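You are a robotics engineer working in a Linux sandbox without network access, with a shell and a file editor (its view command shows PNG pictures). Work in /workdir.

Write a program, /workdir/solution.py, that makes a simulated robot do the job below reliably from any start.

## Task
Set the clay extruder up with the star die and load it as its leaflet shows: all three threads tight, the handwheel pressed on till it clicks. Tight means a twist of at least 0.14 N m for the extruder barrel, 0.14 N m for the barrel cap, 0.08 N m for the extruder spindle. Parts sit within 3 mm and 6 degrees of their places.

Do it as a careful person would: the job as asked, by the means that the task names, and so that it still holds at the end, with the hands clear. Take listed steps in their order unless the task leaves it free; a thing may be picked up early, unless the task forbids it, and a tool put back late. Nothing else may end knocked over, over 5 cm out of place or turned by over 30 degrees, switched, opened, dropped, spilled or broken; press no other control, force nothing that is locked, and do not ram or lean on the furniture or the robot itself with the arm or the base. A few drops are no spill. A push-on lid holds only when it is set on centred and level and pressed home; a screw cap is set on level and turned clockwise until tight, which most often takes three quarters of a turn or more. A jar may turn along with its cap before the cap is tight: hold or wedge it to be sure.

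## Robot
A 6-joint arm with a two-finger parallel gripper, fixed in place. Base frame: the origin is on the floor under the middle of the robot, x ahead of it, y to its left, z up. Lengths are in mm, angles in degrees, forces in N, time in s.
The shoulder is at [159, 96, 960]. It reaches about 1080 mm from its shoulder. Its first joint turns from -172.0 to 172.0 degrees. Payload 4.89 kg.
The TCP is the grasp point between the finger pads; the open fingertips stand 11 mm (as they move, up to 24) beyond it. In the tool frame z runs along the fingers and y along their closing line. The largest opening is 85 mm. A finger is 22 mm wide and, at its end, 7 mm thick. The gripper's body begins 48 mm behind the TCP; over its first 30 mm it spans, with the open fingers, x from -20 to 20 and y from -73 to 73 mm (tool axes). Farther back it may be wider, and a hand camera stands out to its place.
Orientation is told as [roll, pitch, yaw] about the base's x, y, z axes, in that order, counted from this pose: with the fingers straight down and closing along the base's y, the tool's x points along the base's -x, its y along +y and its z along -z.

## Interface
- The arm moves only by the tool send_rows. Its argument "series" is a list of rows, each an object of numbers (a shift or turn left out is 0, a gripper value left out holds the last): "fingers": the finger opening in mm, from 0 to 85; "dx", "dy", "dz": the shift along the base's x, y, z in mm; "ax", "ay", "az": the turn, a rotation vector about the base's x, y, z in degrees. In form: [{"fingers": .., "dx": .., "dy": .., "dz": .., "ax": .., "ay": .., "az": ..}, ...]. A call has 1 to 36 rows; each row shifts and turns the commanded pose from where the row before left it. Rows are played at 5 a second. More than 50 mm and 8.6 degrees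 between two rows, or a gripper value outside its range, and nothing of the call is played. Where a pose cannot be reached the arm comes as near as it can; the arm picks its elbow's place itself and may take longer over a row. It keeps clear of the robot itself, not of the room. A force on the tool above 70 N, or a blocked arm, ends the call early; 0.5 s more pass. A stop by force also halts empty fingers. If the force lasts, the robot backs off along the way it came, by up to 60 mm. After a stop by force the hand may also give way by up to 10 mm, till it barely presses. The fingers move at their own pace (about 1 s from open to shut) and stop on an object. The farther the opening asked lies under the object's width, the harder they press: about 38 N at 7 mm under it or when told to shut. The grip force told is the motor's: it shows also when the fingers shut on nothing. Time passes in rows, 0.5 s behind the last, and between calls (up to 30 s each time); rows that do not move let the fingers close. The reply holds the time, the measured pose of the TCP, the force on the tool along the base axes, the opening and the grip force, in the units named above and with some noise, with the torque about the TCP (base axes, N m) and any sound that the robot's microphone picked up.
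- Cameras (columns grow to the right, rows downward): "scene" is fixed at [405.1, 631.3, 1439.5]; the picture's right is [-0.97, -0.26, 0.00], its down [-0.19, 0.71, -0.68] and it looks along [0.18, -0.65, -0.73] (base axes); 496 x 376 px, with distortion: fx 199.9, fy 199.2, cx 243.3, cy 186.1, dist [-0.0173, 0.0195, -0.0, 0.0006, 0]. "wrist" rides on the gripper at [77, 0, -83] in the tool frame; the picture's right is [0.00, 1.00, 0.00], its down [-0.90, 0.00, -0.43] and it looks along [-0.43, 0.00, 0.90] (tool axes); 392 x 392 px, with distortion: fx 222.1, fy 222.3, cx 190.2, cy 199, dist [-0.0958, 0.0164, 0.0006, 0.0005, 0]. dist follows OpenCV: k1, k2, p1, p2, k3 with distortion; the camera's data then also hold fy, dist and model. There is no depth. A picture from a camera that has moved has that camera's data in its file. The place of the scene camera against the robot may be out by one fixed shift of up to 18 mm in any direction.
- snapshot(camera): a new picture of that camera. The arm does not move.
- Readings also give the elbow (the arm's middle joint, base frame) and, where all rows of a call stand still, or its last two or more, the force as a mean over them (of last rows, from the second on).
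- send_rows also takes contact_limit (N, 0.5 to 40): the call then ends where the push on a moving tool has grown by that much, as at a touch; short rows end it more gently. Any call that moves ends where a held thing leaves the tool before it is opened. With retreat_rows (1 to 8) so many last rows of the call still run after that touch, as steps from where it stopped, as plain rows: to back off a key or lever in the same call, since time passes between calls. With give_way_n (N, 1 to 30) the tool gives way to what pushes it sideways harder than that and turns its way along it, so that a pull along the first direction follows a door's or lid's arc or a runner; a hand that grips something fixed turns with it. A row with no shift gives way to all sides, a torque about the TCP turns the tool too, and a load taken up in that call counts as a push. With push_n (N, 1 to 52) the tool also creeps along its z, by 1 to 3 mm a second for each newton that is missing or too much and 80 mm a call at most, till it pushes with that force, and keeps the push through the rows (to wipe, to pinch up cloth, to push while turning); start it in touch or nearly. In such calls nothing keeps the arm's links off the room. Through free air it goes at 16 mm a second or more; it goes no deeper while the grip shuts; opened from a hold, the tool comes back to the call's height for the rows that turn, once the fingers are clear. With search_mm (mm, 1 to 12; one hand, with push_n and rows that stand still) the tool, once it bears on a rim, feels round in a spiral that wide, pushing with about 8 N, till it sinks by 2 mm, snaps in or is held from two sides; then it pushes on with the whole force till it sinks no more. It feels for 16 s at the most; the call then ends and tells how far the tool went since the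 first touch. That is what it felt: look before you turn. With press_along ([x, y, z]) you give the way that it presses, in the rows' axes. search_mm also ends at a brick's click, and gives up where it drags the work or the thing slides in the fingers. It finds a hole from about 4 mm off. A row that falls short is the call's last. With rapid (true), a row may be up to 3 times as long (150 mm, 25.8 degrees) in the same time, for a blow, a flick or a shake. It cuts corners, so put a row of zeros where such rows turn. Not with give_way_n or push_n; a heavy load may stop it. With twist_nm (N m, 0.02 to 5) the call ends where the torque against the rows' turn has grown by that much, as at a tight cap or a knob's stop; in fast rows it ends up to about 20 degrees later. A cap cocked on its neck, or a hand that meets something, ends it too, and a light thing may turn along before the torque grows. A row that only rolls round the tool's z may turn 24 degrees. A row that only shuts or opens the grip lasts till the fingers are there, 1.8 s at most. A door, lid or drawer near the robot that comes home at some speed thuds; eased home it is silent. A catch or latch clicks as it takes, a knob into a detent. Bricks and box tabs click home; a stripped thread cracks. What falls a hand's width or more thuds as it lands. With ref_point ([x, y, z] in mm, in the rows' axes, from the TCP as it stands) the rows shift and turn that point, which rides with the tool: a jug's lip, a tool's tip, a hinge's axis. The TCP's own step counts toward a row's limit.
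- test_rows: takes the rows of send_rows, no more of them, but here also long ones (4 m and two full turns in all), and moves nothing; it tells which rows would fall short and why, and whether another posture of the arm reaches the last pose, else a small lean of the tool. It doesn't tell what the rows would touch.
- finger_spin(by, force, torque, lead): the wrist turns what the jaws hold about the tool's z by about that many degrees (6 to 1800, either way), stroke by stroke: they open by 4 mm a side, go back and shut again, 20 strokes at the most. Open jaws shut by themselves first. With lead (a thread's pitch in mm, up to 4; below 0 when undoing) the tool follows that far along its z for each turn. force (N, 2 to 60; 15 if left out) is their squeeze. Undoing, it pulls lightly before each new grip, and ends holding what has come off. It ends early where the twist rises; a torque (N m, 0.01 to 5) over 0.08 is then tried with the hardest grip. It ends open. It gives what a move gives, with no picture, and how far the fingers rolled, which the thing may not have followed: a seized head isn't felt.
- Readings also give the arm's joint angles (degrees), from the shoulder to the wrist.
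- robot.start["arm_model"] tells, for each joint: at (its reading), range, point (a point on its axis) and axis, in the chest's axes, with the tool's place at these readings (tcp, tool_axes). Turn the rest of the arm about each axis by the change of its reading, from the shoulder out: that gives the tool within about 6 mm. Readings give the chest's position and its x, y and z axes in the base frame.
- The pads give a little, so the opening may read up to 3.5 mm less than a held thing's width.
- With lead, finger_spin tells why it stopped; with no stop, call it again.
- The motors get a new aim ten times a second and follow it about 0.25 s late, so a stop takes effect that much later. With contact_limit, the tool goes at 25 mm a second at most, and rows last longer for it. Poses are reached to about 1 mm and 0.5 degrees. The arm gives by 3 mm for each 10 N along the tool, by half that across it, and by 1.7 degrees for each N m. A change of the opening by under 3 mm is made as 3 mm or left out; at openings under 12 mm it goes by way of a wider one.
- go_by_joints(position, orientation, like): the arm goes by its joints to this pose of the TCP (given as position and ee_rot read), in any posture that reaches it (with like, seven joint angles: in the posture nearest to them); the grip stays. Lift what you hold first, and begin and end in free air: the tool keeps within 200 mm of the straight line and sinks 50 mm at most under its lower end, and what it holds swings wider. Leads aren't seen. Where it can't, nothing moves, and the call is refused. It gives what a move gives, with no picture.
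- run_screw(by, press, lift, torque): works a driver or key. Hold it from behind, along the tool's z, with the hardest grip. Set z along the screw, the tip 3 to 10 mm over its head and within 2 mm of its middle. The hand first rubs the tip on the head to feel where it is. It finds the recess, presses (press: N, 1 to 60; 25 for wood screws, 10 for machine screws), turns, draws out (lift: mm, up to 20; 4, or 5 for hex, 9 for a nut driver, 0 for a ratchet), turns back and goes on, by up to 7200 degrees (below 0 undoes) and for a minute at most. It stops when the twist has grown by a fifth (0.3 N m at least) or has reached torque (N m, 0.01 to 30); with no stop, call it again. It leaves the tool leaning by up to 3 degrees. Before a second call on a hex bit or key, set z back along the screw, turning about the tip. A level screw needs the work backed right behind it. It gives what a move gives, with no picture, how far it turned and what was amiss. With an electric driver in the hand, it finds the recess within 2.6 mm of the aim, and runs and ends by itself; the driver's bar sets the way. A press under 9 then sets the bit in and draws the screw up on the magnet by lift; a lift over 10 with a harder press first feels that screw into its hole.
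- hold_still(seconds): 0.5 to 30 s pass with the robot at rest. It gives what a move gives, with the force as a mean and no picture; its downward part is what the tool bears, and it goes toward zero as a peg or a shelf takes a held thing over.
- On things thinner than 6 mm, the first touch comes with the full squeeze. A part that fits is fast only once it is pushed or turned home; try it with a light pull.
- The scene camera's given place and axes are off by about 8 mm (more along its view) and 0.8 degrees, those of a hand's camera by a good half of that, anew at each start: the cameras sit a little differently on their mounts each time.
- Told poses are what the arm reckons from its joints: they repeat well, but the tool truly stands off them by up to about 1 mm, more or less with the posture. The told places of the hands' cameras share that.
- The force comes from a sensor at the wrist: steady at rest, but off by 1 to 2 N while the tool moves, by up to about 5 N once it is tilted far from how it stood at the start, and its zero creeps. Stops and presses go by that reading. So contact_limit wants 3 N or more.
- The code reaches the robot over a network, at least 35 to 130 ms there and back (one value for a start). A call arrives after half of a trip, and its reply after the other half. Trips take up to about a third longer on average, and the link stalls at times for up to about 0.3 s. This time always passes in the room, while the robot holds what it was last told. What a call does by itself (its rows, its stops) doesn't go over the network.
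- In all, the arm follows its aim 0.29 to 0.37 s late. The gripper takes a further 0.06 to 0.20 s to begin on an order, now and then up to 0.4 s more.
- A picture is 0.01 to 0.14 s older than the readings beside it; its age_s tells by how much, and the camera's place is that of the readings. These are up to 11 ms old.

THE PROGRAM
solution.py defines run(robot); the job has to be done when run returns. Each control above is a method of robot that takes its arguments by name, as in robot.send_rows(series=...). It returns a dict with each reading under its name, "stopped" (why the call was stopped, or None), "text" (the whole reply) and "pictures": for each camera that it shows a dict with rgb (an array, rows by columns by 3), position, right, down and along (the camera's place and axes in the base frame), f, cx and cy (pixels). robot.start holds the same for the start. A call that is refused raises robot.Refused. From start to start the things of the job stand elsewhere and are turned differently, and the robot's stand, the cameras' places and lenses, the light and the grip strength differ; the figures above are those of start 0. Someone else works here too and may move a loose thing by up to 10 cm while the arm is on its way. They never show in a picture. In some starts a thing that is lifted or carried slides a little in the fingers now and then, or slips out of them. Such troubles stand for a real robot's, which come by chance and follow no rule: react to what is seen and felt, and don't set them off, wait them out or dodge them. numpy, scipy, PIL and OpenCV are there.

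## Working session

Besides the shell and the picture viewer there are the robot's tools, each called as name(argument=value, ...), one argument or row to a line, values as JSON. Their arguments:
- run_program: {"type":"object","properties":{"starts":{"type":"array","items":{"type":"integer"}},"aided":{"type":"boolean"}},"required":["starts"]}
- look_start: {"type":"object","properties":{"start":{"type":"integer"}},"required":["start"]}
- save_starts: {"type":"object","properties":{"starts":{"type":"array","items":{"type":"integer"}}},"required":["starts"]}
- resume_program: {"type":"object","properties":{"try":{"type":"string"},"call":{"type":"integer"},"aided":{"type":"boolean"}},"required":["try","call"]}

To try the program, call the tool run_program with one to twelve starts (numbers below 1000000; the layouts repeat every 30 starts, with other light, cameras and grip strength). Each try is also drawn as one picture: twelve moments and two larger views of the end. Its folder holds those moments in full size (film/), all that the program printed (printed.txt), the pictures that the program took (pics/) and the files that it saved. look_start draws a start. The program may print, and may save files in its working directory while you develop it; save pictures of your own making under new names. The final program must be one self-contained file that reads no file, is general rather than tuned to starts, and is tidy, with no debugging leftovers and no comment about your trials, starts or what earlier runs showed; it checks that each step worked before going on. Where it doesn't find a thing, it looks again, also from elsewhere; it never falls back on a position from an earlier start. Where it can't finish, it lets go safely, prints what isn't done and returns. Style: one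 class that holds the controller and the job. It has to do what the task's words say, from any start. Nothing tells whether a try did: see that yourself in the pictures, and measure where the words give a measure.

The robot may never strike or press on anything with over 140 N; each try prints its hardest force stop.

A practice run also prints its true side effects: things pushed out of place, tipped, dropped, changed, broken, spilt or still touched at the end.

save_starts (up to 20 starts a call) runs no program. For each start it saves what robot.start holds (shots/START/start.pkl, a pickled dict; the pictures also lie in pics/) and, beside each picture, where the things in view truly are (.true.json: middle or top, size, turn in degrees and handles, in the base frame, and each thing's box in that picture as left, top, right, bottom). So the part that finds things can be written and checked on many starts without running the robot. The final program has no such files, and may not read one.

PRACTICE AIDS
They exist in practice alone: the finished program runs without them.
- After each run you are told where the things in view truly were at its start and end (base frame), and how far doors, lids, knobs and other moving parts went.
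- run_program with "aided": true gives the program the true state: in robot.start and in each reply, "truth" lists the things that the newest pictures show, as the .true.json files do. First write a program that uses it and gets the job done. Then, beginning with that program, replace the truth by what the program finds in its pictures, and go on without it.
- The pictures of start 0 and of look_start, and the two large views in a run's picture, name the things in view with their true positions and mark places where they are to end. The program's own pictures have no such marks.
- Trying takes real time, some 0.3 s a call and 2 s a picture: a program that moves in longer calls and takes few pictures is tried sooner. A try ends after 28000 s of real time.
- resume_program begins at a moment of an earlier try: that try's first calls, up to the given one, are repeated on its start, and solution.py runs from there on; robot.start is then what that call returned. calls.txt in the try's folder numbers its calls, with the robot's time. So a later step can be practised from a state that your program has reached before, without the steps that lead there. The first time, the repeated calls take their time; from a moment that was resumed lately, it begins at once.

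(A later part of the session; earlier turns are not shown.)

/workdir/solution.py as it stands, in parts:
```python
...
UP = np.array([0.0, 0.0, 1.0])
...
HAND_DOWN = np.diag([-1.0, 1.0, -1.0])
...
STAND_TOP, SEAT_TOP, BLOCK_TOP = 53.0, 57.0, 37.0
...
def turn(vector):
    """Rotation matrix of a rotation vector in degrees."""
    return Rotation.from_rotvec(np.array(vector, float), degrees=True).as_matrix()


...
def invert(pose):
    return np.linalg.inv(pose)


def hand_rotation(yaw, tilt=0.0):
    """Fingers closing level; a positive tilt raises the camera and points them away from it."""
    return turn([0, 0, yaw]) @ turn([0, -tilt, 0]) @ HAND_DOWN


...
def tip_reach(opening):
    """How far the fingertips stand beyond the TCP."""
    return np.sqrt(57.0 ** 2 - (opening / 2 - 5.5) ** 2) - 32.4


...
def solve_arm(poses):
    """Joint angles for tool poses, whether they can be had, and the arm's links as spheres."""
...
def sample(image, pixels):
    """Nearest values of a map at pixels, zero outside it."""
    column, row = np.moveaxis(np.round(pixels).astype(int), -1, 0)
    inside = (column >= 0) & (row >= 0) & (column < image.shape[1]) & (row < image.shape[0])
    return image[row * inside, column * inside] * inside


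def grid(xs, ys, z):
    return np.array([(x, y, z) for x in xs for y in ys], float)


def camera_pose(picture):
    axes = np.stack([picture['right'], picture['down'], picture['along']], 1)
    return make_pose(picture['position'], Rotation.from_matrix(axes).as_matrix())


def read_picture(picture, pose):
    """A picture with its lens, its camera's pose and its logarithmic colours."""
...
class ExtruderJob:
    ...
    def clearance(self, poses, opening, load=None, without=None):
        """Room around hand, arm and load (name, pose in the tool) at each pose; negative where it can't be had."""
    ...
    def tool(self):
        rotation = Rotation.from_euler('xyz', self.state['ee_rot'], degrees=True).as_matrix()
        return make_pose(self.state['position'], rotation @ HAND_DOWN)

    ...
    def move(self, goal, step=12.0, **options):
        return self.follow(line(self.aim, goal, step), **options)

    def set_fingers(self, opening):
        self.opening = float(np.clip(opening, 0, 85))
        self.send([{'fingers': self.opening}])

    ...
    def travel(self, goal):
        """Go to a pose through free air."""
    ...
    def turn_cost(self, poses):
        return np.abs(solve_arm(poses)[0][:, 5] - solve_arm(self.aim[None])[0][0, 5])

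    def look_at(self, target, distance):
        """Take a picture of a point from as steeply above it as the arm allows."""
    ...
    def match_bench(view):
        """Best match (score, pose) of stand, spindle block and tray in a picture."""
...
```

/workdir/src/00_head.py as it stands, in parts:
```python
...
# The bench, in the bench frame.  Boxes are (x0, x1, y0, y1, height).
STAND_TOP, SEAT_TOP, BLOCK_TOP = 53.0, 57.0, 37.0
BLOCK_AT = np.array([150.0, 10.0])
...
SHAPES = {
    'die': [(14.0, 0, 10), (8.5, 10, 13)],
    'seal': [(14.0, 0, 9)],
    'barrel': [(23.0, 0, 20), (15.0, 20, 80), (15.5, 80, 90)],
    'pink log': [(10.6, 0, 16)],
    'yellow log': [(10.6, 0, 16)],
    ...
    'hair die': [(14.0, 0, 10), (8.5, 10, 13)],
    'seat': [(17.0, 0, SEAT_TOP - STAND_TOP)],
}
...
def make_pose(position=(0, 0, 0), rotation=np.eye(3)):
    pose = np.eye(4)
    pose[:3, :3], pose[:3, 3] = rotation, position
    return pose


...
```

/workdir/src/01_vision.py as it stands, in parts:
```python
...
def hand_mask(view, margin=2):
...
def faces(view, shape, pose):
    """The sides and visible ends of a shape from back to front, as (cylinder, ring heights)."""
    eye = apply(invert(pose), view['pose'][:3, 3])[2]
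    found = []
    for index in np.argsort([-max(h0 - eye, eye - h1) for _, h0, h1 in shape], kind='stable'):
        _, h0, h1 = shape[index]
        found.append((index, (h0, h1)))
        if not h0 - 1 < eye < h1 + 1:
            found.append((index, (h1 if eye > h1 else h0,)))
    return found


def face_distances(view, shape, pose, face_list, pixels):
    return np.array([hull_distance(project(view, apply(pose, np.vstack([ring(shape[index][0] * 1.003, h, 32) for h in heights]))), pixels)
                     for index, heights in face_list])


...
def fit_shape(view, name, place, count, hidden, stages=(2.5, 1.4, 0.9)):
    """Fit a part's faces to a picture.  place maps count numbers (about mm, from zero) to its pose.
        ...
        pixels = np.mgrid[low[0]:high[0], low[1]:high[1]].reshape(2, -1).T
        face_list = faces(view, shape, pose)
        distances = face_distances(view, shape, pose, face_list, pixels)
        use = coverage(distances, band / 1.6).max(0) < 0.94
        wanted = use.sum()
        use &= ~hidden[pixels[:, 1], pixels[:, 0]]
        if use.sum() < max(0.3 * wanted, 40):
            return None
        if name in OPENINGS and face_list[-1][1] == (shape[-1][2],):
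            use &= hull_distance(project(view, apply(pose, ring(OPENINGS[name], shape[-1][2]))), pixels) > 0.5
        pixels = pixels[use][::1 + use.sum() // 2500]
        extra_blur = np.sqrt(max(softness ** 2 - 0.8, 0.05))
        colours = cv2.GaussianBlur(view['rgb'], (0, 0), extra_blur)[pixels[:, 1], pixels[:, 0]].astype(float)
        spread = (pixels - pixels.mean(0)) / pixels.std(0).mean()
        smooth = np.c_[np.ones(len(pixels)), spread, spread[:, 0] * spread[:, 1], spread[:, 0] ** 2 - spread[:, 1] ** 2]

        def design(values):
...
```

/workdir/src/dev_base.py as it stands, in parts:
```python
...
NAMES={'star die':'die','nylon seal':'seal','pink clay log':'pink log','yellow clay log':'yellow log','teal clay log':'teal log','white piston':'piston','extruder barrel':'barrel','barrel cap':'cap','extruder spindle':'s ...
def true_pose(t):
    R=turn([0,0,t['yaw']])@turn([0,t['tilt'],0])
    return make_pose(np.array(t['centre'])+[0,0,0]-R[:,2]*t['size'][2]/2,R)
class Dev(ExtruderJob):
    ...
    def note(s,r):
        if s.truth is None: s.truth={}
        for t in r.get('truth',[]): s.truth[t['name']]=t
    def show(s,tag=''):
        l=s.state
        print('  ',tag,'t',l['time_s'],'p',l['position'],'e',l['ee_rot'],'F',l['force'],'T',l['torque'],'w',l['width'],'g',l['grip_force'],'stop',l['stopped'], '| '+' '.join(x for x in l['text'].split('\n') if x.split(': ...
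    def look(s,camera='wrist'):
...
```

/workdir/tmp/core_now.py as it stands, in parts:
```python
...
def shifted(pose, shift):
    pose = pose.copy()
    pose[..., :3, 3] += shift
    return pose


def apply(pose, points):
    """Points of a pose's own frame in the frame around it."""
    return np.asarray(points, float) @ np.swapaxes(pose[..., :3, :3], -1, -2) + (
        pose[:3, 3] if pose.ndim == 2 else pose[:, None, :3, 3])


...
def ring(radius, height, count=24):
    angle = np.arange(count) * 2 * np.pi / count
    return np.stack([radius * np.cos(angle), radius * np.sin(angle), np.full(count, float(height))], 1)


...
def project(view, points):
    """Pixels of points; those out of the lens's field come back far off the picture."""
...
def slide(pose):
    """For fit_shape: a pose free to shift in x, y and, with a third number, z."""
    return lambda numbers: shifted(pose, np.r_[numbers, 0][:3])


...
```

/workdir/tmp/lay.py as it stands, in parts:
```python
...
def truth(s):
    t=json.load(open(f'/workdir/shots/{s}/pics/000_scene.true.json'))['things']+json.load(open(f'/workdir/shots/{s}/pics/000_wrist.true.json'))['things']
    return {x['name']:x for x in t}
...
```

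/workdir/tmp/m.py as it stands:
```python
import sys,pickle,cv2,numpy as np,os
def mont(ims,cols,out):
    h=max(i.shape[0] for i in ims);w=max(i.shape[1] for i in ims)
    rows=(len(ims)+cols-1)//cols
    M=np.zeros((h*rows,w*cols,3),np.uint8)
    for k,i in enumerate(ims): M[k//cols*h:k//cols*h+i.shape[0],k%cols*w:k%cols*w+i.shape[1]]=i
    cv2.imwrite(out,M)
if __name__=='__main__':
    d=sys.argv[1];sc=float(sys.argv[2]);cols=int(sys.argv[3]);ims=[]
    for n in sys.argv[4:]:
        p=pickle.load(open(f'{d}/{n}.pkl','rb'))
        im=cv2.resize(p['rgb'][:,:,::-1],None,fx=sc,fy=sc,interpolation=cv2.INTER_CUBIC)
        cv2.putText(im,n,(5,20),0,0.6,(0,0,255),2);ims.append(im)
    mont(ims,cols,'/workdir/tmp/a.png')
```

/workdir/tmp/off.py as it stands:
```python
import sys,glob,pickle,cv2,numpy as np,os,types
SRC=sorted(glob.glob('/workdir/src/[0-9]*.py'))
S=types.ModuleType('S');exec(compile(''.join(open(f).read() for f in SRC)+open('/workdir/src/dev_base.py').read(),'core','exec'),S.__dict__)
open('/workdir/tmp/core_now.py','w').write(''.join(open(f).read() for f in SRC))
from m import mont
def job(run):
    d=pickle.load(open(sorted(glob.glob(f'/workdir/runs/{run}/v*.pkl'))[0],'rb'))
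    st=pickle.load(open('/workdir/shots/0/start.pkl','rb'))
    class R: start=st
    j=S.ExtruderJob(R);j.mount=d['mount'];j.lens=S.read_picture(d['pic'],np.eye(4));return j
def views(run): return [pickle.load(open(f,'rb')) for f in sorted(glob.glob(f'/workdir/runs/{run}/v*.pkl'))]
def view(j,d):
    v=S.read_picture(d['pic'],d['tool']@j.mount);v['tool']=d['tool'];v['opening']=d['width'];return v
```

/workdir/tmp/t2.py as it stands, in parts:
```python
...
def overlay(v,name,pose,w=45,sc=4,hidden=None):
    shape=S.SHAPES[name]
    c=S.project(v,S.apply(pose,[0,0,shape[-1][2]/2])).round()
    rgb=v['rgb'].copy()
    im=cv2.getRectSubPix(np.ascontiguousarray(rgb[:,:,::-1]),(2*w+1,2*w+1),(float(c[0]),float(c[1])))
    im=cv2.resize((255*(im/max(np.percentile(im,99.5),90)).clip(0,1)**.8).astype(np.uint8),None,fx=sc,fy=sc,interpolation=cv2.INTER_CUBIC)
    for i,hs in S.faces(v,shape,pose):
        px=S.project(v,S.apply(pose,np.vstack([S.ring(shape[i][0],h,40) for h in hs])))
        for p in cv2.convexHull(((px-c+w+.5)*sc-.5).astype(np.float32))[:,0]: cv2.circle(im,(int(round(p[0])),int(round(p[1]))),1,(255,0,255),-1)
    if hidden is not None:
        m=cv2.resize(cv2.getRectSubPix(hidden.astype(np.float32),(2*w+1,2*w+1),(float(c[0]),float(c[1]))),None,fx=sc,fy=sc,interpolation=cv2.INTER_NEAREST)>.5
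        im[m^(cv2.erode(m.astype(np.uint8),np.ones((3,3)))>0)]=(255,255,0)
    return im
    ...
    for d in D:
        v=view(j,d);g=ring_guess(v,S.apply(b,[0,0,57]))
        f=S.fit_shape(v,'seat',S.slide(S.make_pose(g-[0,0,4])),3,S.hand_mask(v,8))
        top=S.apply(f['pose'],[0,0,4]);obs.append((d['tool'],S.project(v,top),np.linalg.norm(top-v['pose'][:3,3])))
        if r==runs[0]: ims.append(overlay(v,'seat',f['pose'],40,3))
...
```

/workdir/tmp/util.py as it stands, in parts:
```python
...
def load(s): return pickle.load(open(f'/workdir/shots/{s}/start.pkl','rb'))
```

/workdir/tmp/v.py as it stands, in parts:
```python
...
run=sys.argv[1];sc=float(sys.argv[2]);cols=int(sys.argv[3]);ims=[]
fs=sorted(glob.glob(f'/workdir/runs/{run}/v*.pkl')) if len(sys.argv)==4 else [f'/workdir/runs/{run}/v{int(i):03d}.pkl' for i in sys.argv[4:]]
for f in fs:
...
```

View /workdir/tmp/a.png

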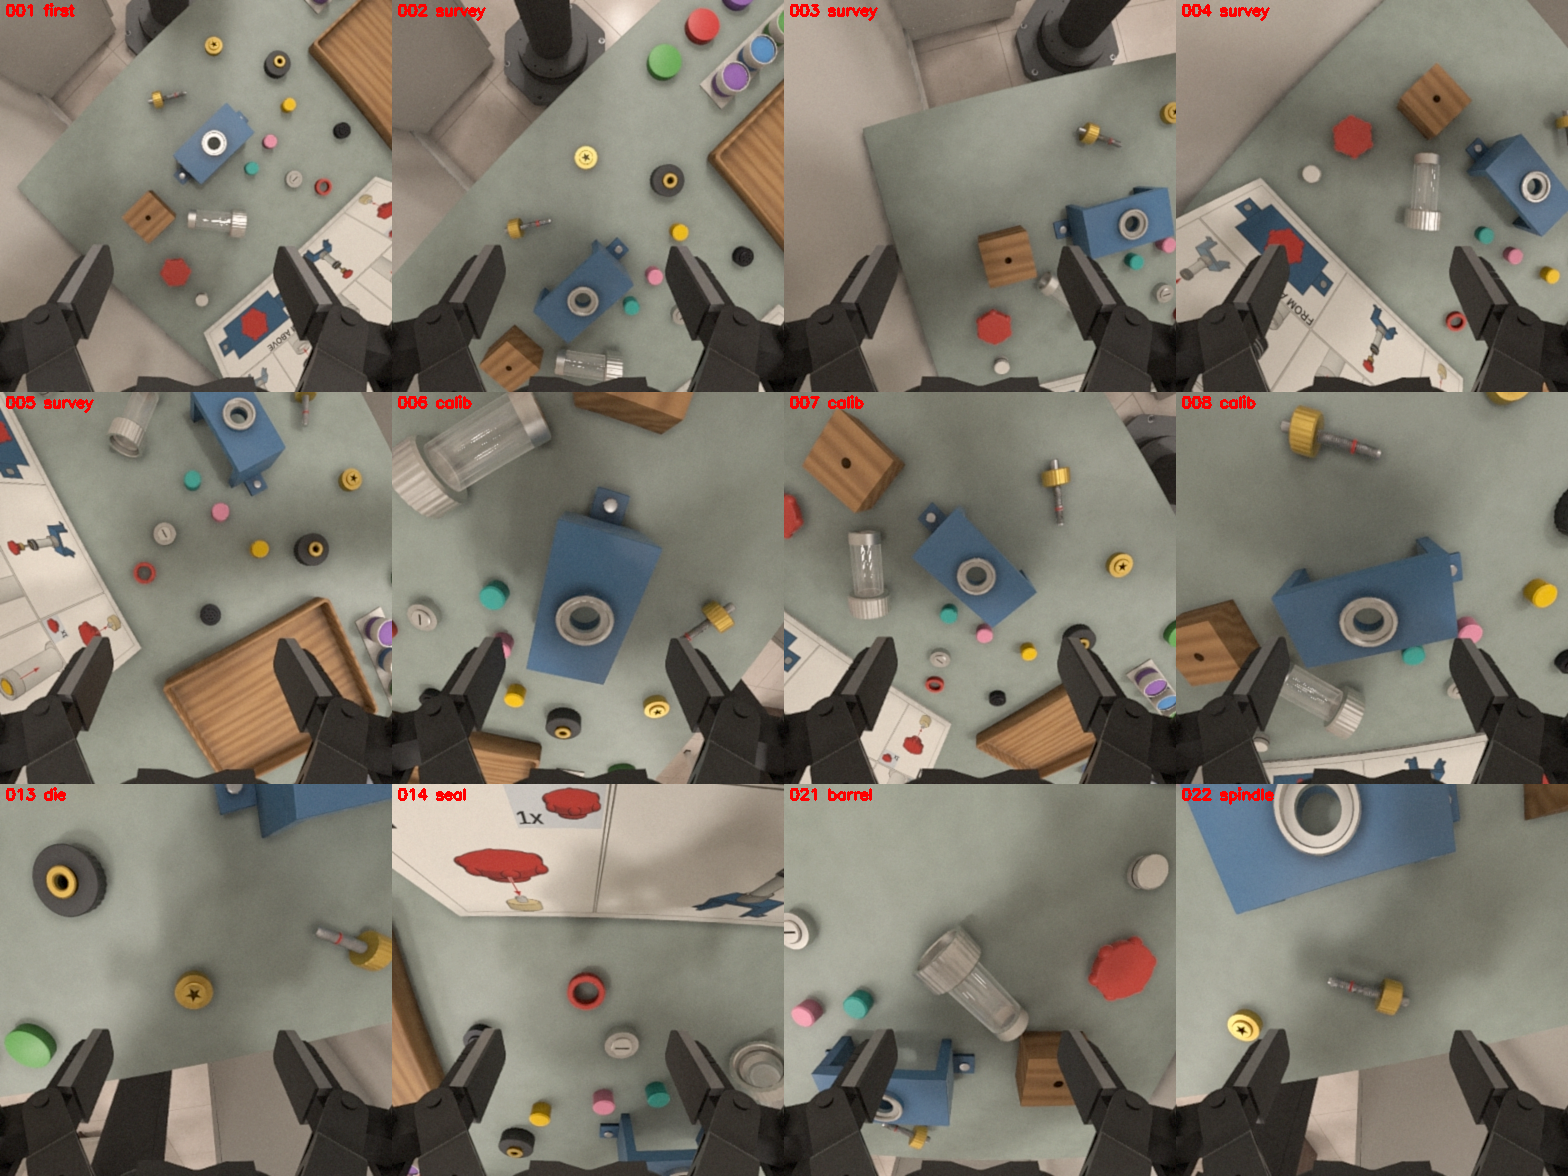

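```bash
cd /workdir/tmp; cat > z2.py <<'E'
from off import *
from t2 import overlay
M=pickle.load(open('mounts.pkl','rb'))
def crop(v,p,w,sc):
    c=S.project(v,p)
    im=cv2.getRectSubPix(np.ascontiguousarray(v['rgb'][:,:,::-1]),(2*w+1,2*w+1),(float(c[0]),float(c[1])))
    return cv2.resize((255*(im/max(np.percentile(im,99.5),90)).clip(0,1)**.8).astype(np.uint8),None,fx=sc,fy=sc,interpolation=cv2.INTER_CUBIC)
if __name__=='__main__':
  ims=[]
  for r in ['007_start30','007_start33','007_start41']:
    j=job(r);j.mount=M[r];D=[d for d in views(r) if d['tag']=='calib']
    for d in (D[0],D[2],D[3],D[4]):
        ims.append(crop(view(j,d),S.apply(d['bench'],[0,0,55]),48,4))
  mont(ims,4,'a.png')
E
python3 z2.py
```

```text
(no output)
```

View /workdir/tmp/a.png

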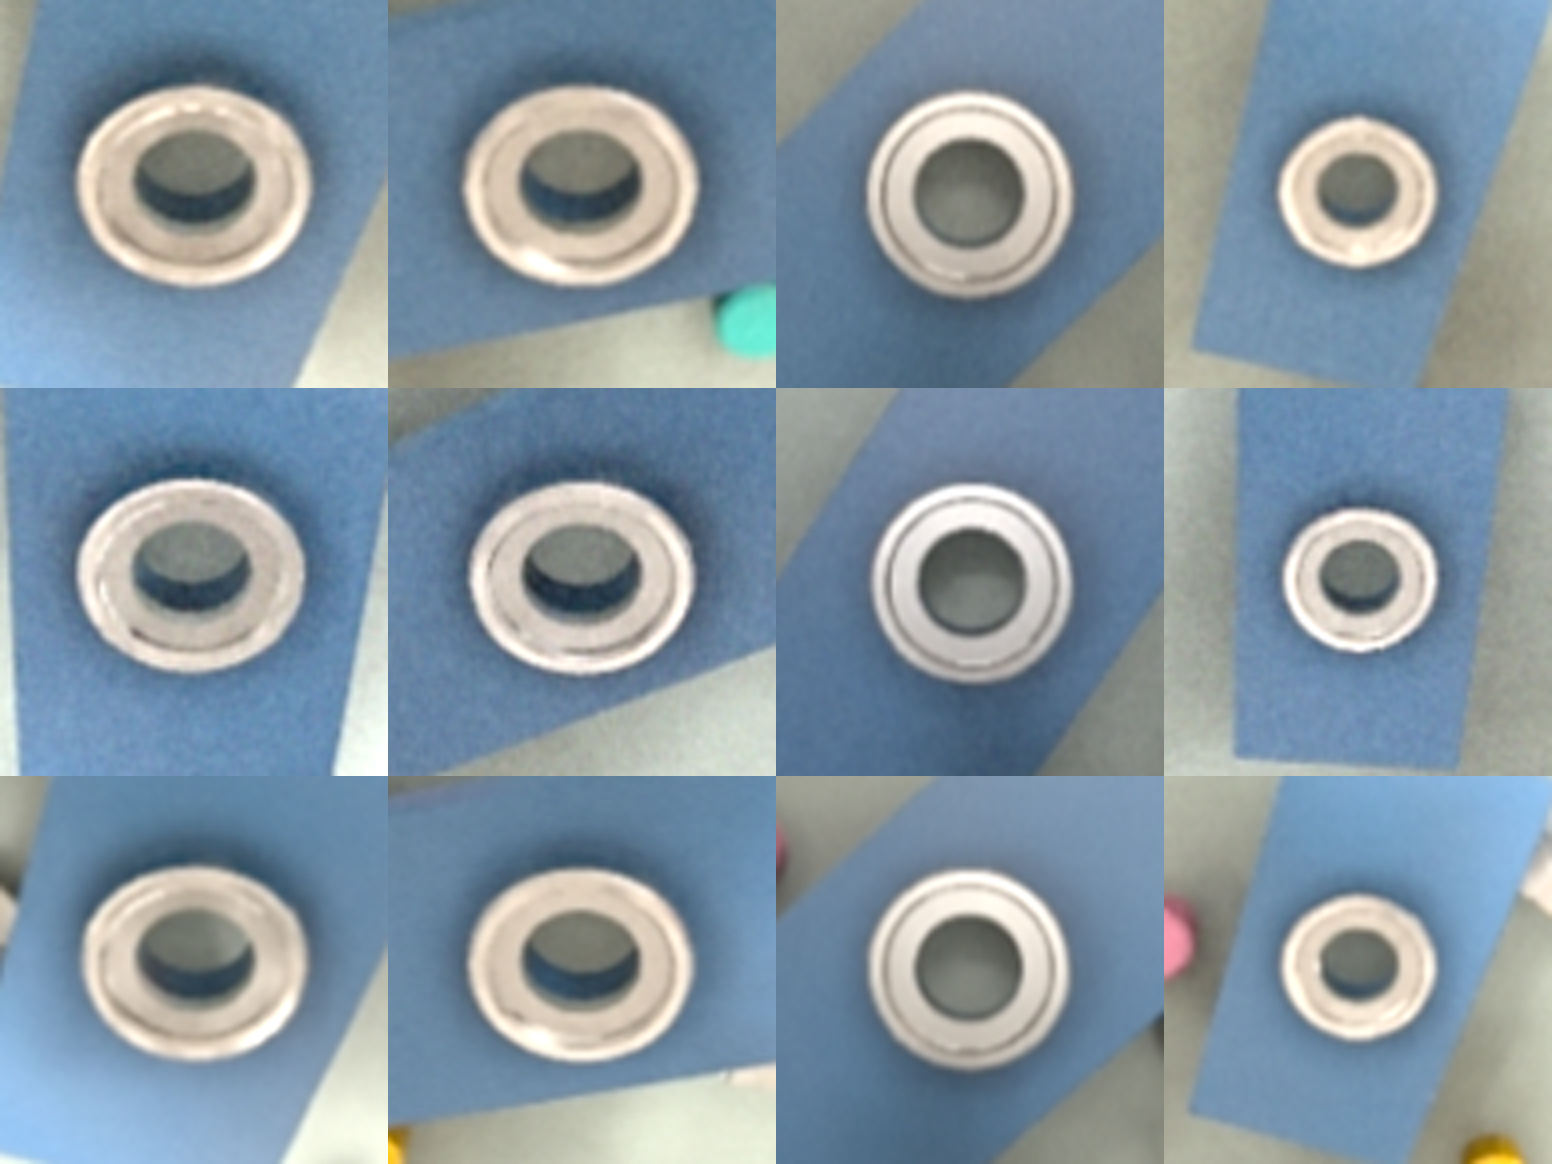

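```bash
cd /workdir/tmp; sed -i "s/    'seat': \[(17.0, 0, SEAT_TOP - STAND_TOP)\],/    'seat': [(18.0, 0, 0)],/; s/STAND_TOP, SEAT_TOP, BLOCK_TOP = 53.0, 57.0, 37.0/STAND_TOP, SEAT_TOP, BLOCK_TOP = 52.0, 55.5, 37.0/" ../src/00_head.py
python3 - <<'E'
import re
p='/workdir/src/01_vision.py';s=open(p).read()
s=s.replace("""        found.append((index, (h0, h1)))
        if not h0""","""        if h1 > h0:
            found.append((index, (h0, h1)))
        if not h0""")
open(p,'w').write(s)
s=open('t2.py').read()
s=s.replace("S.make_pose(g-[0,0,4])","S.make_pose(g)").replace("S.apply(f['pose'],[0,0,4])","f['pose'][:3,3]").replace("[0,0,57]","[0,0,55.5]")
open('t2.py','w').write(s)
E
python3 t2.py
```

```text
006_start1 [-0.27  2.52 -2.39  0.1   0.01 -0.17] [ 0.8  -0.19 54.45] rms 0.08 scale [1.019 1.011 1.023 1.039 1.013 1.021 1.015] 0.3
006_start4 [ 5.52  2.74  1.72 -0.47  0.2   0.03] [ 0.35 -0.   54.93] rms 0.16 scale [0.993 0.997 0.995 1.017 0.988 0.992 0.992] 0.3
007_start30 [-1.7  -2.94  3.37 -0.31 -0.06 -0.17] [2.100e-01 3.000e-02 5.463e+01] rms 0.16 scale [0.98  0.986 0.984 1.01  0.986 0.98  0.985] 0.3
007_start32 [-5.79  0.41  2.15 -0.11  0.36  0.13] [ 0.53 -0.3  55.3 ] rms 0.1 scale [0.995 1.003 1.003 1.021 1.002 1.002 1.   ] 0.2
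007_start33 [-1.01 -0.97  3.11 -0.5  -0.12 -0.17] [ 0.24  0.47 54.94] rms 0.19 scale [1.019 1.012 1.021 1.041 1.011 1.023 1.01 ] 0.2
007_start35 [ 0.05  2.61  1.67 -0.2   0.31 -0.12] [ 0.43 -0.08 55.46] rms 0.14 scale [0.975 0.985 0.979 1.003 0.982 0.975 0.986] 0.2
007_start38 [-1.86 -3.02 -4.28  0.29 -0.56  0.21] [-2.0e-02  9.0e-02  5.5e+01] rms 0.14 scale [0.987 0.993 0.991 1.016 0.993 0.989 0.988] 0.2
007_start39 [-4.    1.59  2.45 -0.1   0.32  0.04] [-0.81  0.27 53.97] rms 0.11 scale [0.998 0.998 1.001 1.022 0.999 1.    0.994] 0.2
007_start41 [ 4.34 -2.08  0.67 -0.01  0.37  0.32] [2.100e-01 2.000e-02 5.491e+01] rms 0.1 scale [0.991 0.99  0.995 1.018 0.994 0.994 0.992] 0.2
007_start46 [-3.69  0.59  0.16 -0.13  0.24  0.15] [-0.55 -0.07 55.81] rms 0.08 scale [0.971 0.981 0.973 1.001 0.981 0.974 0.978] 0.2
007_start48 [-0.66  0.29  1.63 -0.22  0.61  0.24] [ 0.32  0.07 55.35] rms 0.12 scale [0.978 0.989 0.981 1.007 0.984 0.98  0.987] 0.2
007_start49 [-2.92  3.6  -1.3  -0.02  0.59  0.27] [-1.900e-01  5.000e-02  5.468e+01] rms 0.13 scale [0.97  0.978 0.974 1.003 0.976 0.975 0.979] 0.3
007_start50 [ 1.34 -3.59  8.07 -0.52  0.27  0.24] [ 0.48 -0.19 54.9 ] rms 0.1 scale [0.964 0.973 0.964 0.995 0.973 0.962 0.977] 0.3
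007_start53 [-0.61 -0.71 -1.16 -0.27  0.58  0.25] [ 0.41  0.45 55.69] rms 0.2 scale [0.976 0.986 0.982 1.003 0.983 0.981 0.983] 0.3
```

```bash
cd /workdir/tmp; sed -i "s/'seat': \[(18.0, 0, 0)\]/'seat': [(17.8, 0, 0)]/; s/52.0, 55.5, 37.0/52.0, 55.0, 37.0/" ../src/00_head.py
cat > z3.py <<'E'
from off import *
from z2 import crop,M
import sys
ims=[]
runs=sys.argv[1].split(',');names=sys.argv[2].split(',');w=int(sys.argv[3]);sc=float(sys.argv[4])
for r in runs:
    r=[x for x in M if x.endswith('start'+r)][0]
    j=job(r);j.mount=M[r]
    for n in names:
        D=[d for d in views(r) if d['tag']==n]
        if not D: continue
        d=D[0];ims.append(crop(view(j,d),S.apply(d['loose'][n],[0,0,S.SHAPES[n][-1][2]/2]),w,sc))
mont(ims,int(sys.argv[5]),'a.png')
E
python3 z3.py 30,33,41,46 "die,seal,pink log,piston,cap,handwheel" 43 3 6
```

```text
(no output)
```

View /workdir/tmp/a.png

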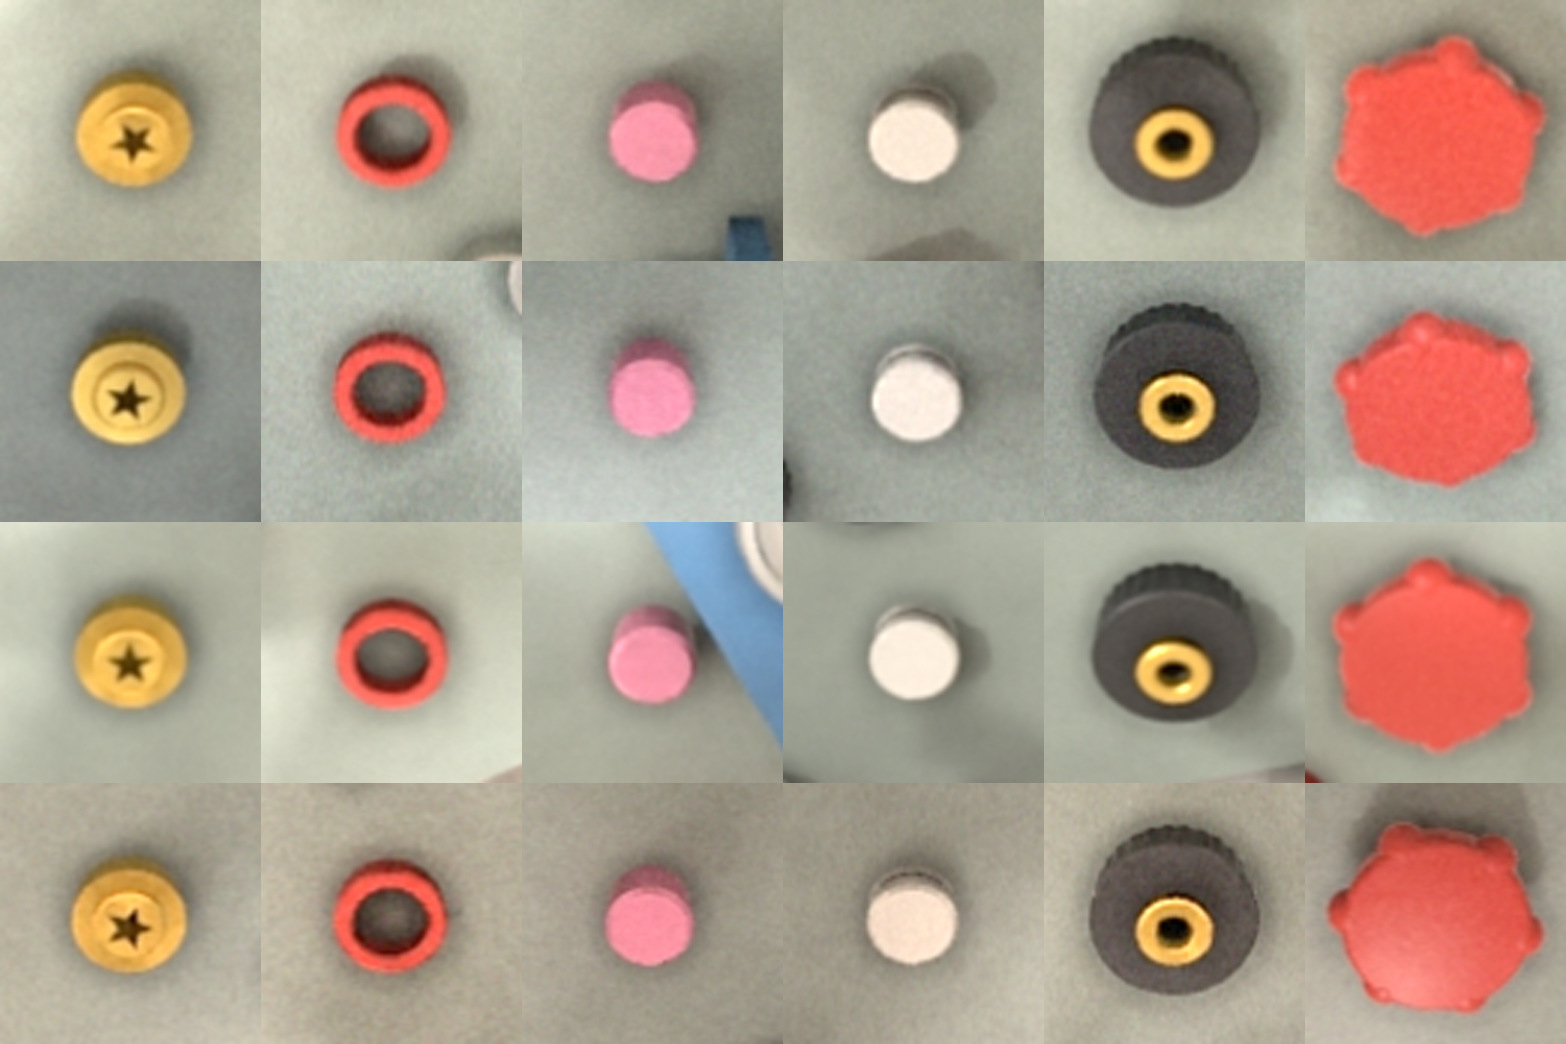

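```bash
cd /workdir/tmp; python3 - <<'E'
p='/workdir/src/01_vision.py';s=open(p).read()
s=s.replace('''    """The sides and visible ends of a shape from back to front, as (cylinder, ring heights)."""''','''    """The sides and visible ends of a shape from back to front, as (cylinder, its rims: 1 foot, 2 top)."""''')
s=s.replace("found.append((index, (h0, h1)))","found.append((index, (1, 2)))").replace("found.append((index, (h1 if eye > h1 else h0,)))","found.append((index, (2 if eye > h1 else 1,)))")
s=s.replace("""np.vstack([ring(shape[index][0] * 1.003, h, 32) for h in heights]))), pixels)
                     for index, heights in face_list])""","""np.vstack([ring(shape[index][0] * 1.003, shape[index][rim], 32) for rim in rims]))), pixels)
                     for index, rims in face_list])""")
s=s.replace("face_list[-1][1] == (shape[-1][2],)","face_list[-1] == (len(shape) - 1, (2,))")
open(p,'w').write(s)
s=open('t2.py').read()
s=s.replace("S.ring(shape[i][0],h,40)","S.ring(shape[i][0],shape[i][h],40)")
open('t2.py','w').write(s)
E
python3 t2.py >/dev/null
cat > sf.py <<'E'
from off import *
from t2 import overlay
import sys
M=pickle.load(open('mounts.pkl','rb'))
FAM={
'die':(lambda a:[(14+a[0],0,10+a[1]),(8.5+a[2],10+a[1],13)],3),
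'seal':(lambda a:[(14+a[0],0,9+a[1])],2),
'pink log':(lambda a:[(10.6+a[0],0,16+a[1])],2),
'yellow log':(lambda a:[(10.6+a[0],0,16+a[1])],2),
'teal log':(lambda a:[(10.6+a[0],0,16+a[1])],2),
'piston':(lambda a:[(11+a[0],0,14+a[1])],2),
'cap':(lambda a:[(20.5+a[0],0,15+a[1]),(9+a[2],15+a[1],20+a[3])],4),
'handwheel':(lambda a:[(12,0,9),(24+a[0],9+a[1],21+a[2])],3),
}
for name in sys.argv[1:]:
    fam,n=FAM[name];R=[];sh=S.SHAPES[name]
    for r in M:
        j=job(r);j.mount=M[r]
        for d in views(r):
            if d['tag']!=name: continue
            t=[t for t in d['truth'] if S.NAMES.get(t['name'])==name]
            if not t: continue
            P=S.true_pose(t[0]);P[2,3]=740;P[:3,:3]=np.eye(3)
            v=view(j,d)
            def place(x):
                sh[:]=fam(x[2:]);return S.shifted(P,[x[0],x[1],0])
            f=S.fit_shape(v,name,place,2+n,S.hand_mask(v,4))
            if f: 
                e=d['tool'][:3,:3].T@np.r_[f['numbers'][:2],0]
                R.append(np.r_[e[:2],f['numbers'][2:]])
    R=np.array(R);print(name,len(R),'median',np.median(R,0).round(2),'sd',R.std(0).round(2),fam(np.median(R,0)[2:].round(1).tolist()))
E
python3 sf.py die seal "pink log" "yellow log" "teal log" piston cap handwheel
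```

```text
die 14 median [0.91 0.17 1.67 0.24 4.93] sd [0.84 0.58 0.89 1.62 1.41] [(15.7, 0, 10.2), (13.4, 10.2, 13)]
seal 14 median [-0.5  -0.07  0.07 -1.26] sd [0.71 0.53 0.22 0.51] [(14.1, 0, 7.7)]
pink log 14 median [-0.85 -0.03  0.08 -2.64] sd [0.62 0.6  0.21 0.8 ] [(10.7, 0, 13.4)]
yellow log 14 median [-1.03 -0.18  0.07 -3.26] sd [0.55 0.42 0.19 0.77] [(10.7, 0, 12.7)]
teal log 14 median [-0.88  0.07  0.05 -3.27] sd [0.48 0.61 0.16 0.61] [(10.6, 0, 12.7)]
piston 14 median [-0.23  0.11 -0.07 -2.22] sd [1.61 0.56 0.3  3.11] [(10.9, 0, 11.8)]
cap 14 median [-0.26 -0.03  0.32 -0.93  0.17 -1.31] sd [0.91 0.3  0.46 1.62 0.21 1.57] [(20.8, 0, 14.1), (9.2, 14.1, 18.7)]
handwheel 14 median [12.63  0.29 -3.35 22.26 20.44] sd [12.99  1.22  4.52 25.54 25.15] [(12, 0, 9), (20.7, 31.3, 41.4)]
```

```bash
cd /workdir/src; cat > dev_exp.py <<'E'

GR={'die':(28,7,3),'seal':(28,6,2.5),'pink log':(21.2,13,9),'yellow log':(21.2,13,9),'teal log':(21.2,13,9),'piston':(22,11,7.5),'cap':(41,10,4),'handwheel':(48,15,10),'barrel':(30,75,58),'spindle':(26,46,41)}
import os
class X(Dev):
    def find_seat(s,v):
        G=grid(np.arange(-14,14.1,1),np.arange(-14,14.1,1),0)+apply(s.bench,[0,0,SEAT_TOP])
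        f=v['red']-v['blue']
        a=sample(f,project(v,G[:,None]+ring(15,0,16))).mean(1)-sample(f,project(v,G[:,None]+ring(23,-3,16))).mean(1)
        return fit_shape(v,'seat',slide(make_pose(G[a.argmax()])),3,hand_mask(v,8))['pose'][:3,3]
    def calibrate(s):
        seat=apply(s.bench,[0,0,SEAT_TOP]); pan=solve_arm(make_pose(seat,HAND_DOWN)[None])[0][0,0]; obs=[]
        s.tag='calib'
        for roll,h,dx in ((-150,30,77),(-90,25,0),(-60,130,77),(30,30,77),(90,25,0),(120,130,77)):
            R=hand_rotation(pan-roll); P=make_pose(seat+UP*h-R[:,0]*dx,R)
            if s.clearance(P,85)[0]<5: print('skip',roll); continue
            s.travel(P); v=s.look(); obs.append((s.tool,project(v,s.find_seat(v))))
        def res(x):
            m=s.mount@make_pose(x[:3],turn(x[3:6]))
            return np.r_[np.ravel([project(dict(s.lens,pose=T@m),x[6:9])-px for T,px in obs]),x[:3]*.03,x[3:6]*.3]
        r=least_squares(res,np.r_[np.zeros(6),seat]);x=r.x
        s.mount=s.mount@make_pose(x[:3],turn(x[3:6])); print('calib',x[:6].round(2),(x[6:]-seat).round(2),r.fun[:-6].std().round(2))
        s.bench[:2,3]=x[6:8]
    def boot(s):
        s.note(s.robot.start)
        pic=s.robot.start['pictures']['scene']
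        sc,s.bench=s.match_bench(read_picture(pic,camera_pose(pic)))
        s.tag='first'; s.look_at(apply(s.bench,[40,0,53]),330)
        t=s.truth['spindle block']; R=turn([0,0,t['yaw']]); s.bench=make_pose(np.array([*t['centre'][:2],740])-R@[150,10,0],R)
        s.sync(); s.calibrate(); s.sync()
    def sync(s,only=None):
        for k,t in s.truth.items():
            if k in NAMES and (only is None or NAMES[k]==only): s.loose[NAMES[k]]=true_pose(t)
    def tr(s,*names):
        for k,t in s.truth.items():
            if NAMES.get(k) in names: print('   truth',k,apply(invert(s.bench),t['centre']).round(1),'yaw',t['yaw'],'tilt',t['tilt'],t['foot_top_z'])
    def save(s):
        pickle.dump({k:getattr(s,k) for k in ('bench','mount','loose','held','stack_top','opening','truth','aim')},open('/workdir/tmp/state_%s.pkl'%s.key,'wb'))
    def load(s):
        s.__dict__.update(pickle.load(open('/workdir/tmp/state_%s.pkl'%s.key,'rb')))
    def grasp_at(s,c,R,width,floor,smax=16):
        t=np.arccos(-R[2,2]); u=-np.sign(R[2,0])*min(6,np.degrees(t)/4)
        d=min(smax,(c[2]-floor-(11-abs(u))*np.sin(t))/np.cos(t))
        return make_pose(c-R@[u,0,tip_reach(width)-d],R)
    def pick(s,name,yaws=range(0,360,10),tilt=0,c=None,floor=None,squeeze=8,fine=True,smax=30):
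        w,h,fl=GR[name]; P=s.loose[name]
        mk=lambda P,y: s.grasp_at(apply(P,[0,0,h if c is None else c]),hand_rotation(y,tilt),w,P[2,3]+fl if floor is None else floor,smax)
        G=np.array([mk(P,y) for y in yaws]); op=w+20
        up=np.array([shifted(g,-g[:3,2]*45) for g in G]); V=np.array([shifted(g,UP*45-g[:3,0]*77) for g in G]) if fine else up
        room=np.minimum.reduce([s.clearance(x,op,None,name) for x in (G,up,V)])
        k=np.argmax(np.minimum(room,7)*100-s.turn_cost(G)*.3-np.abs(solve_arm(G)[0][:,5])*.5); y=list(yaws)[k]; print('pick',name,y,room[k].round(1))
        s.set_fingers(op); s.tag=name; s.travel(V[k]); v=s.look(); old=P; s.sync(name); P=s.loose[name]
        if np.linalg.norm(P-old)>4: print('moved'); return s.pick(name,yaws,tilt,c,floor,squeeze,fine,smax)
        if fine:
            if P[2,3]<745: P[2,3]=740
            f=fit_shape(v,name,slide(P),2,hand_mask(v,4)); print('  fit',f['numbers'].round(2))
            if np.abs(f['numbers']).max()<1.7: P=f['pose']
        g=mk(P,y); s.travel(shifted(g,-g[:3,2]*45)); s.move(shifted(g,-g[:3,2]*12)); s.move(g,3,contact_limit=6,rest=2)
        s.set_fingers(w-squeeze); s.show('grip')
        H=invert(s.tool)@P; H[1,3]-=apply(H,[0,0,h if c is None else c])[1]; s.held=(name,H); del s.loose[name]; print('  held',H[:3,3].round(2))
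        s.move(shifted(s.aim,UP*35),8); s.tag='held '+name; s.look()
    def over(s,foot,yaws=range(0,360,10),roll=0,up=15):
        name,H=s.held; Rt=H[:3,:3].T
        a=H[:3,2]; tilt=np.degrees(np.arctan2(a[0],-a[2]))
        T=np.array([make_pose(foot-R@H[:3,3],R) for R in [hand_rotation(y,tilt) for y in yaws]])
        room=np.minimum(s.clearance(shifted(T,UP*up),s.state['width']+15),s.clearance(T,s.state['width']+15,None,'stack'))
        k=np.argmax(np.minimum(room,7)*100-np.abs(solve_arm(T)[0][:,5]-roll)); print('over',list(yaws)[k],round(tilt,1),room[k].round(1))
        s.travel(shifted(T[k],UP*(up+10))); s.move(shifted(T[k],UP*up),rest=2); s.foot('over'); return T[k]
    def foot(s,tag):
        print('  ',tag,'foot',apply(invert(s.bench),(s.tool@s.held[1])[:3,3]).round(2) if s.held else None,'F',s.state['force'],'T',s.state['torque'],'w',s.state['width'],s.extra())
    def extra(s):
        l=s.state; return ' '.join(x for x in l['text'].split('\n') if x.split(':')[0] not in ('time_s','position','ee_rot','force','torque','width','grip_force','joint angles','elbow','chest position','chest axes',"joints allow a turn about the tool's z of"))
    def release(s,by=14,up=30):
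        s.set_fingers(s.state['width']+by); s.foot('open'); name=s.held[0]; s.held=None
        s.aim=s.tool; s.move(shifted(s.aim,-s.aim[:3,2]*up)); s.tag='placed '+name; s.look(); s.tr(name)
    def seat(s,z): return apply(s.bench,[0,0,z])
E
cat > exp.py <<'E'
def run(robot):
    j=X(robot); j.key='a'; j.boot()
    for name,z in (('die',53),('seal',63)):
        j.pick(name); T=j.over(j.seat(z),up=8); j.look()
        j.move(shifted(T,-UP*4),0.8,contact_limit=4); j.foot('down')
        j.release(); j.stack_top=z+13
    j.save()
E
cat > ../build.sh <<'E'
#!/bin/bash
cd /workdir/src; cat [0-9]*.py "$@" > ../solution.py
E
chmod +x ../build.sh; ../build.sh dev_base.py dev_exp.py exp.py
```

```text
(no output)
```

run_program(
  starts=[30],
  aided=true,
)

```text
start 30: the program ran to its end; ended at 84 s after 46 calls; force stops 0; side effects: none; picture: runs/008_start30/film.png
truly, at the start (base frame, mm): star die middle [530.0, 135.0, 746.0], turned 60.0 degrees; nylon seal middle [760.0, 329.0, 744.0], turned 124.0 degrees; pink clay log middle [687.0, 229.0, 748.0], turned 117.0 degrees; yellow clay log middle [626.0, 260.0, 748.0], turned -90.0 degrees; teal clay log middle [731.0, 199.0, 748.0], turned -142.0 degrees; white piston middle [962.0, 121.0, 747.0], turned -86.0 degrees; extruder barrel middle [818.0, 141.0, 760.0], turned -94.0 degrees; barrel cap middle [558.0, 240.0, 750.0], turned 177.0 degrees; extruder spindle middle [619.0, 60.0, 753.0], turned 103.0 degrees; red handwheel middle [909.0, 75.0, 750.0], turned 156.0 degrees; green lid middle [405.0, 234.0, 746.0], turned -45.0 degrees; red lid middle [354.0, 286.0, 746.0], turned -45.0 degrees; hair die middle [663.0, 359.0, 746.0], turned -45.0 degrees; ribbon die middle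 [747.0, 274.0, 746.0], turned -45.0 degrees; clay tub strip middle [355.0, 390.0, 755.0], turned -45.0 degrees; purple lid middle [302.0, 337.0, 746.0], turned -45.0 degrees
truly, at the end (base frame, mm): star die middle [698.0, 132.0, 799.0], turned 59.0 degrees; nylon seal middle [699.0, 133.0, 809.0], turned 174.0 degrees; pink clay log middle [687.0, 229.0, 748.0], turned 117.0 degrees; yellow clay log middle [626.0, 260.0, 748.0], turned -90.0 degrees; teal clay log middle [731.0, 199.0, 748.0], turned -142.0 degrees; white piston middle [962.0, 121.0, 747.0], turned -86.0 degrees; extruder barrel middle [818.0, 141.0, 760.0], turned -94.0 degrees; barrel cap middle [558.0, 240.0, 750.0], turned 177.0 degrees; extruder spindle middle [619.0, 60.0, 753.0], turned 103.0 degrees; red handwheel middle [909.0, 75.0, 750.0], turned 156.0 degrees; spindle block middle [811.0, 33.0, 758.0], turned -45.0 degrees; ribbon die middle [747.0, 274.0, 746.0], turned -45.0 degrees; hair die middle [663.0, 359.0, 746.0], turned -45.0 degrees; extruder leaflet middle [955.0, 344.0, 873.0], turned -46.0 degrees; green lid middle [405.0, 234.0, 746.0], turned -45.0 degrees; wooden tray middle [546.0, 447.0, 752.0], turned -45.0 degrees
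calib [-1.9  -0.27  0.77 -0.07  0.01 -0.26] [ 0.23 -0.14  4.  ] 0.1
solution.py:609: RuntimeWarning: invalid value encountered in arccos
  t=np.arccos(-R[2,2]); u=-np.sign(R[2,0])*min(6,np.degrees(t)/4)
pick die 0 19.8
  fit [ 0.13 -0.41]
   grip t 44.1 p [530.3, 134.0, 766.8] e [0.1, 0.1, -0.1] F [0.3, 0.0, 0.7] T [-0.01, 0.02, 0.01] w 27.5 g 37.5 stop None | mean force: [0.15, -0.02, 0.58]
  held [ 1.30e-01 -1.00e-02  2.68e+01]
over 0 0.1 5.4
   over foot [ 0.21 -0.53 60.2 ] F [0.1, -0.3, -1.4] T [0.03, 0.01, 0.01] w 27.5 mean force: [0.31, -0.16, -1.54]
   down foot [-3.0e-02 -4.9e-01  5.3e+01] F [0.3, -0.1, 0.6] T [0.02, 0.03, 0.01] w 27.5 stopped in row 13: the force on the tool changed by as much as was asked; the commanded pose now lies on the row's line, as far along as the tool got
   open foot [-3.0e-02 -4.9e-01  5.3e+01] F [0.2, -0.1, 0.1] T [0.02, 0.04, 0.01] w 41.2 mean force: [0.18, -0.06, 0.11]
   truth star die [-0.2  0.  59. ] yaw 59.0 tilt 0 [793.0, 806.0]
pick seal 310 10.1
  fit [ 0.56 -0.54]
   grip t 70.7 p [761.4, 328.5, 766.4] e [-0.3, -0.2, -49.9] F [0.1, 0.4, 0.0] T [-0.06, 0.0, 0.02] w 27.5 g 37.8 stop None | mean force: [-0.06, 0.34, 0.21]
  held [ 0.6   0.03 26.4 ]
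over 0 -0.2 9.0
   over foot [5.00e-02 4.40e-01 7.06e+01] F [0.5, 0.0, 0.1] T [0.0, 0.09, 0.0] w 27.5 mean force: [0.45, -0.08, -0.14]
   down foot [ 0.34  0.72 64.8 ] F [0.8, -0.3, 0.4] T [0.04, 0.1, 0.01] w 27.5 stopped in row 12: the force on the tool changed by as much as was asked; the commanded pose now lies on the row's line, as far along as the tool got
   open foot [ 0.34  0.72 64.9 ] F [0.7, -0.1, 0.5] T [0.01, 0.09, 0.01] w 41.5 mean force: [0.64, -0.17, 0.38]
   truth nylon seal [-0.2  1.4 69. ] yaw 174.0 tilt 0 [805.0, 814.0]
```

```bash
cd /workdir/tmp; cat > c.py <<'E'
from off import *
from z2 import crop
import sys
# c.py run z w scale cols idx...
run=sys.argv[1];ims=[]
for i in sys.argv[6:]:
    d=pickle.load(open(f'/workdir/runs/{run}/v{int(i):03d}.pkl','rb'))
    v=S.read_picture(d['pic'],d['tool']@d['mount']) if d['camera']=='wrist' else S.read_picture(d['pic'],S.camera_pose(d['pic']))
    z=sys.argv[2]
    p=S.apply(d['tool'],[0,0,float(z[1:])]) if z[0]=='t' else S.apply(d['bench'],eval(z) if ',' in z else [0,0,float(z)])
    im=crop(v,p,int(sys.argv[3]),float(sys.argv[4]));cv2.putText(im,i+' '+d['tag'],(5,15),0,0.5,(0,0,255),2);ims.append(im)
mont(ims,int(sys.argv[5]),'a.png')
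E
ls ../runs/008_start30; python3 c.py 008_start30 62 45 5 3 10 11 14 15
```

```text
calls.txt
film
film.png
pics
printed.txt
solution.py
v001.pkl
v002.pkl
v003.pkl
v004.pkl
v005.pkl
v006.pkl
v007.pkl
v008.pkl
v009.pkl
v010.pkl
v011.pkl
v012.pkl
v013.pkl
v014.pkl
v015.pkl
```

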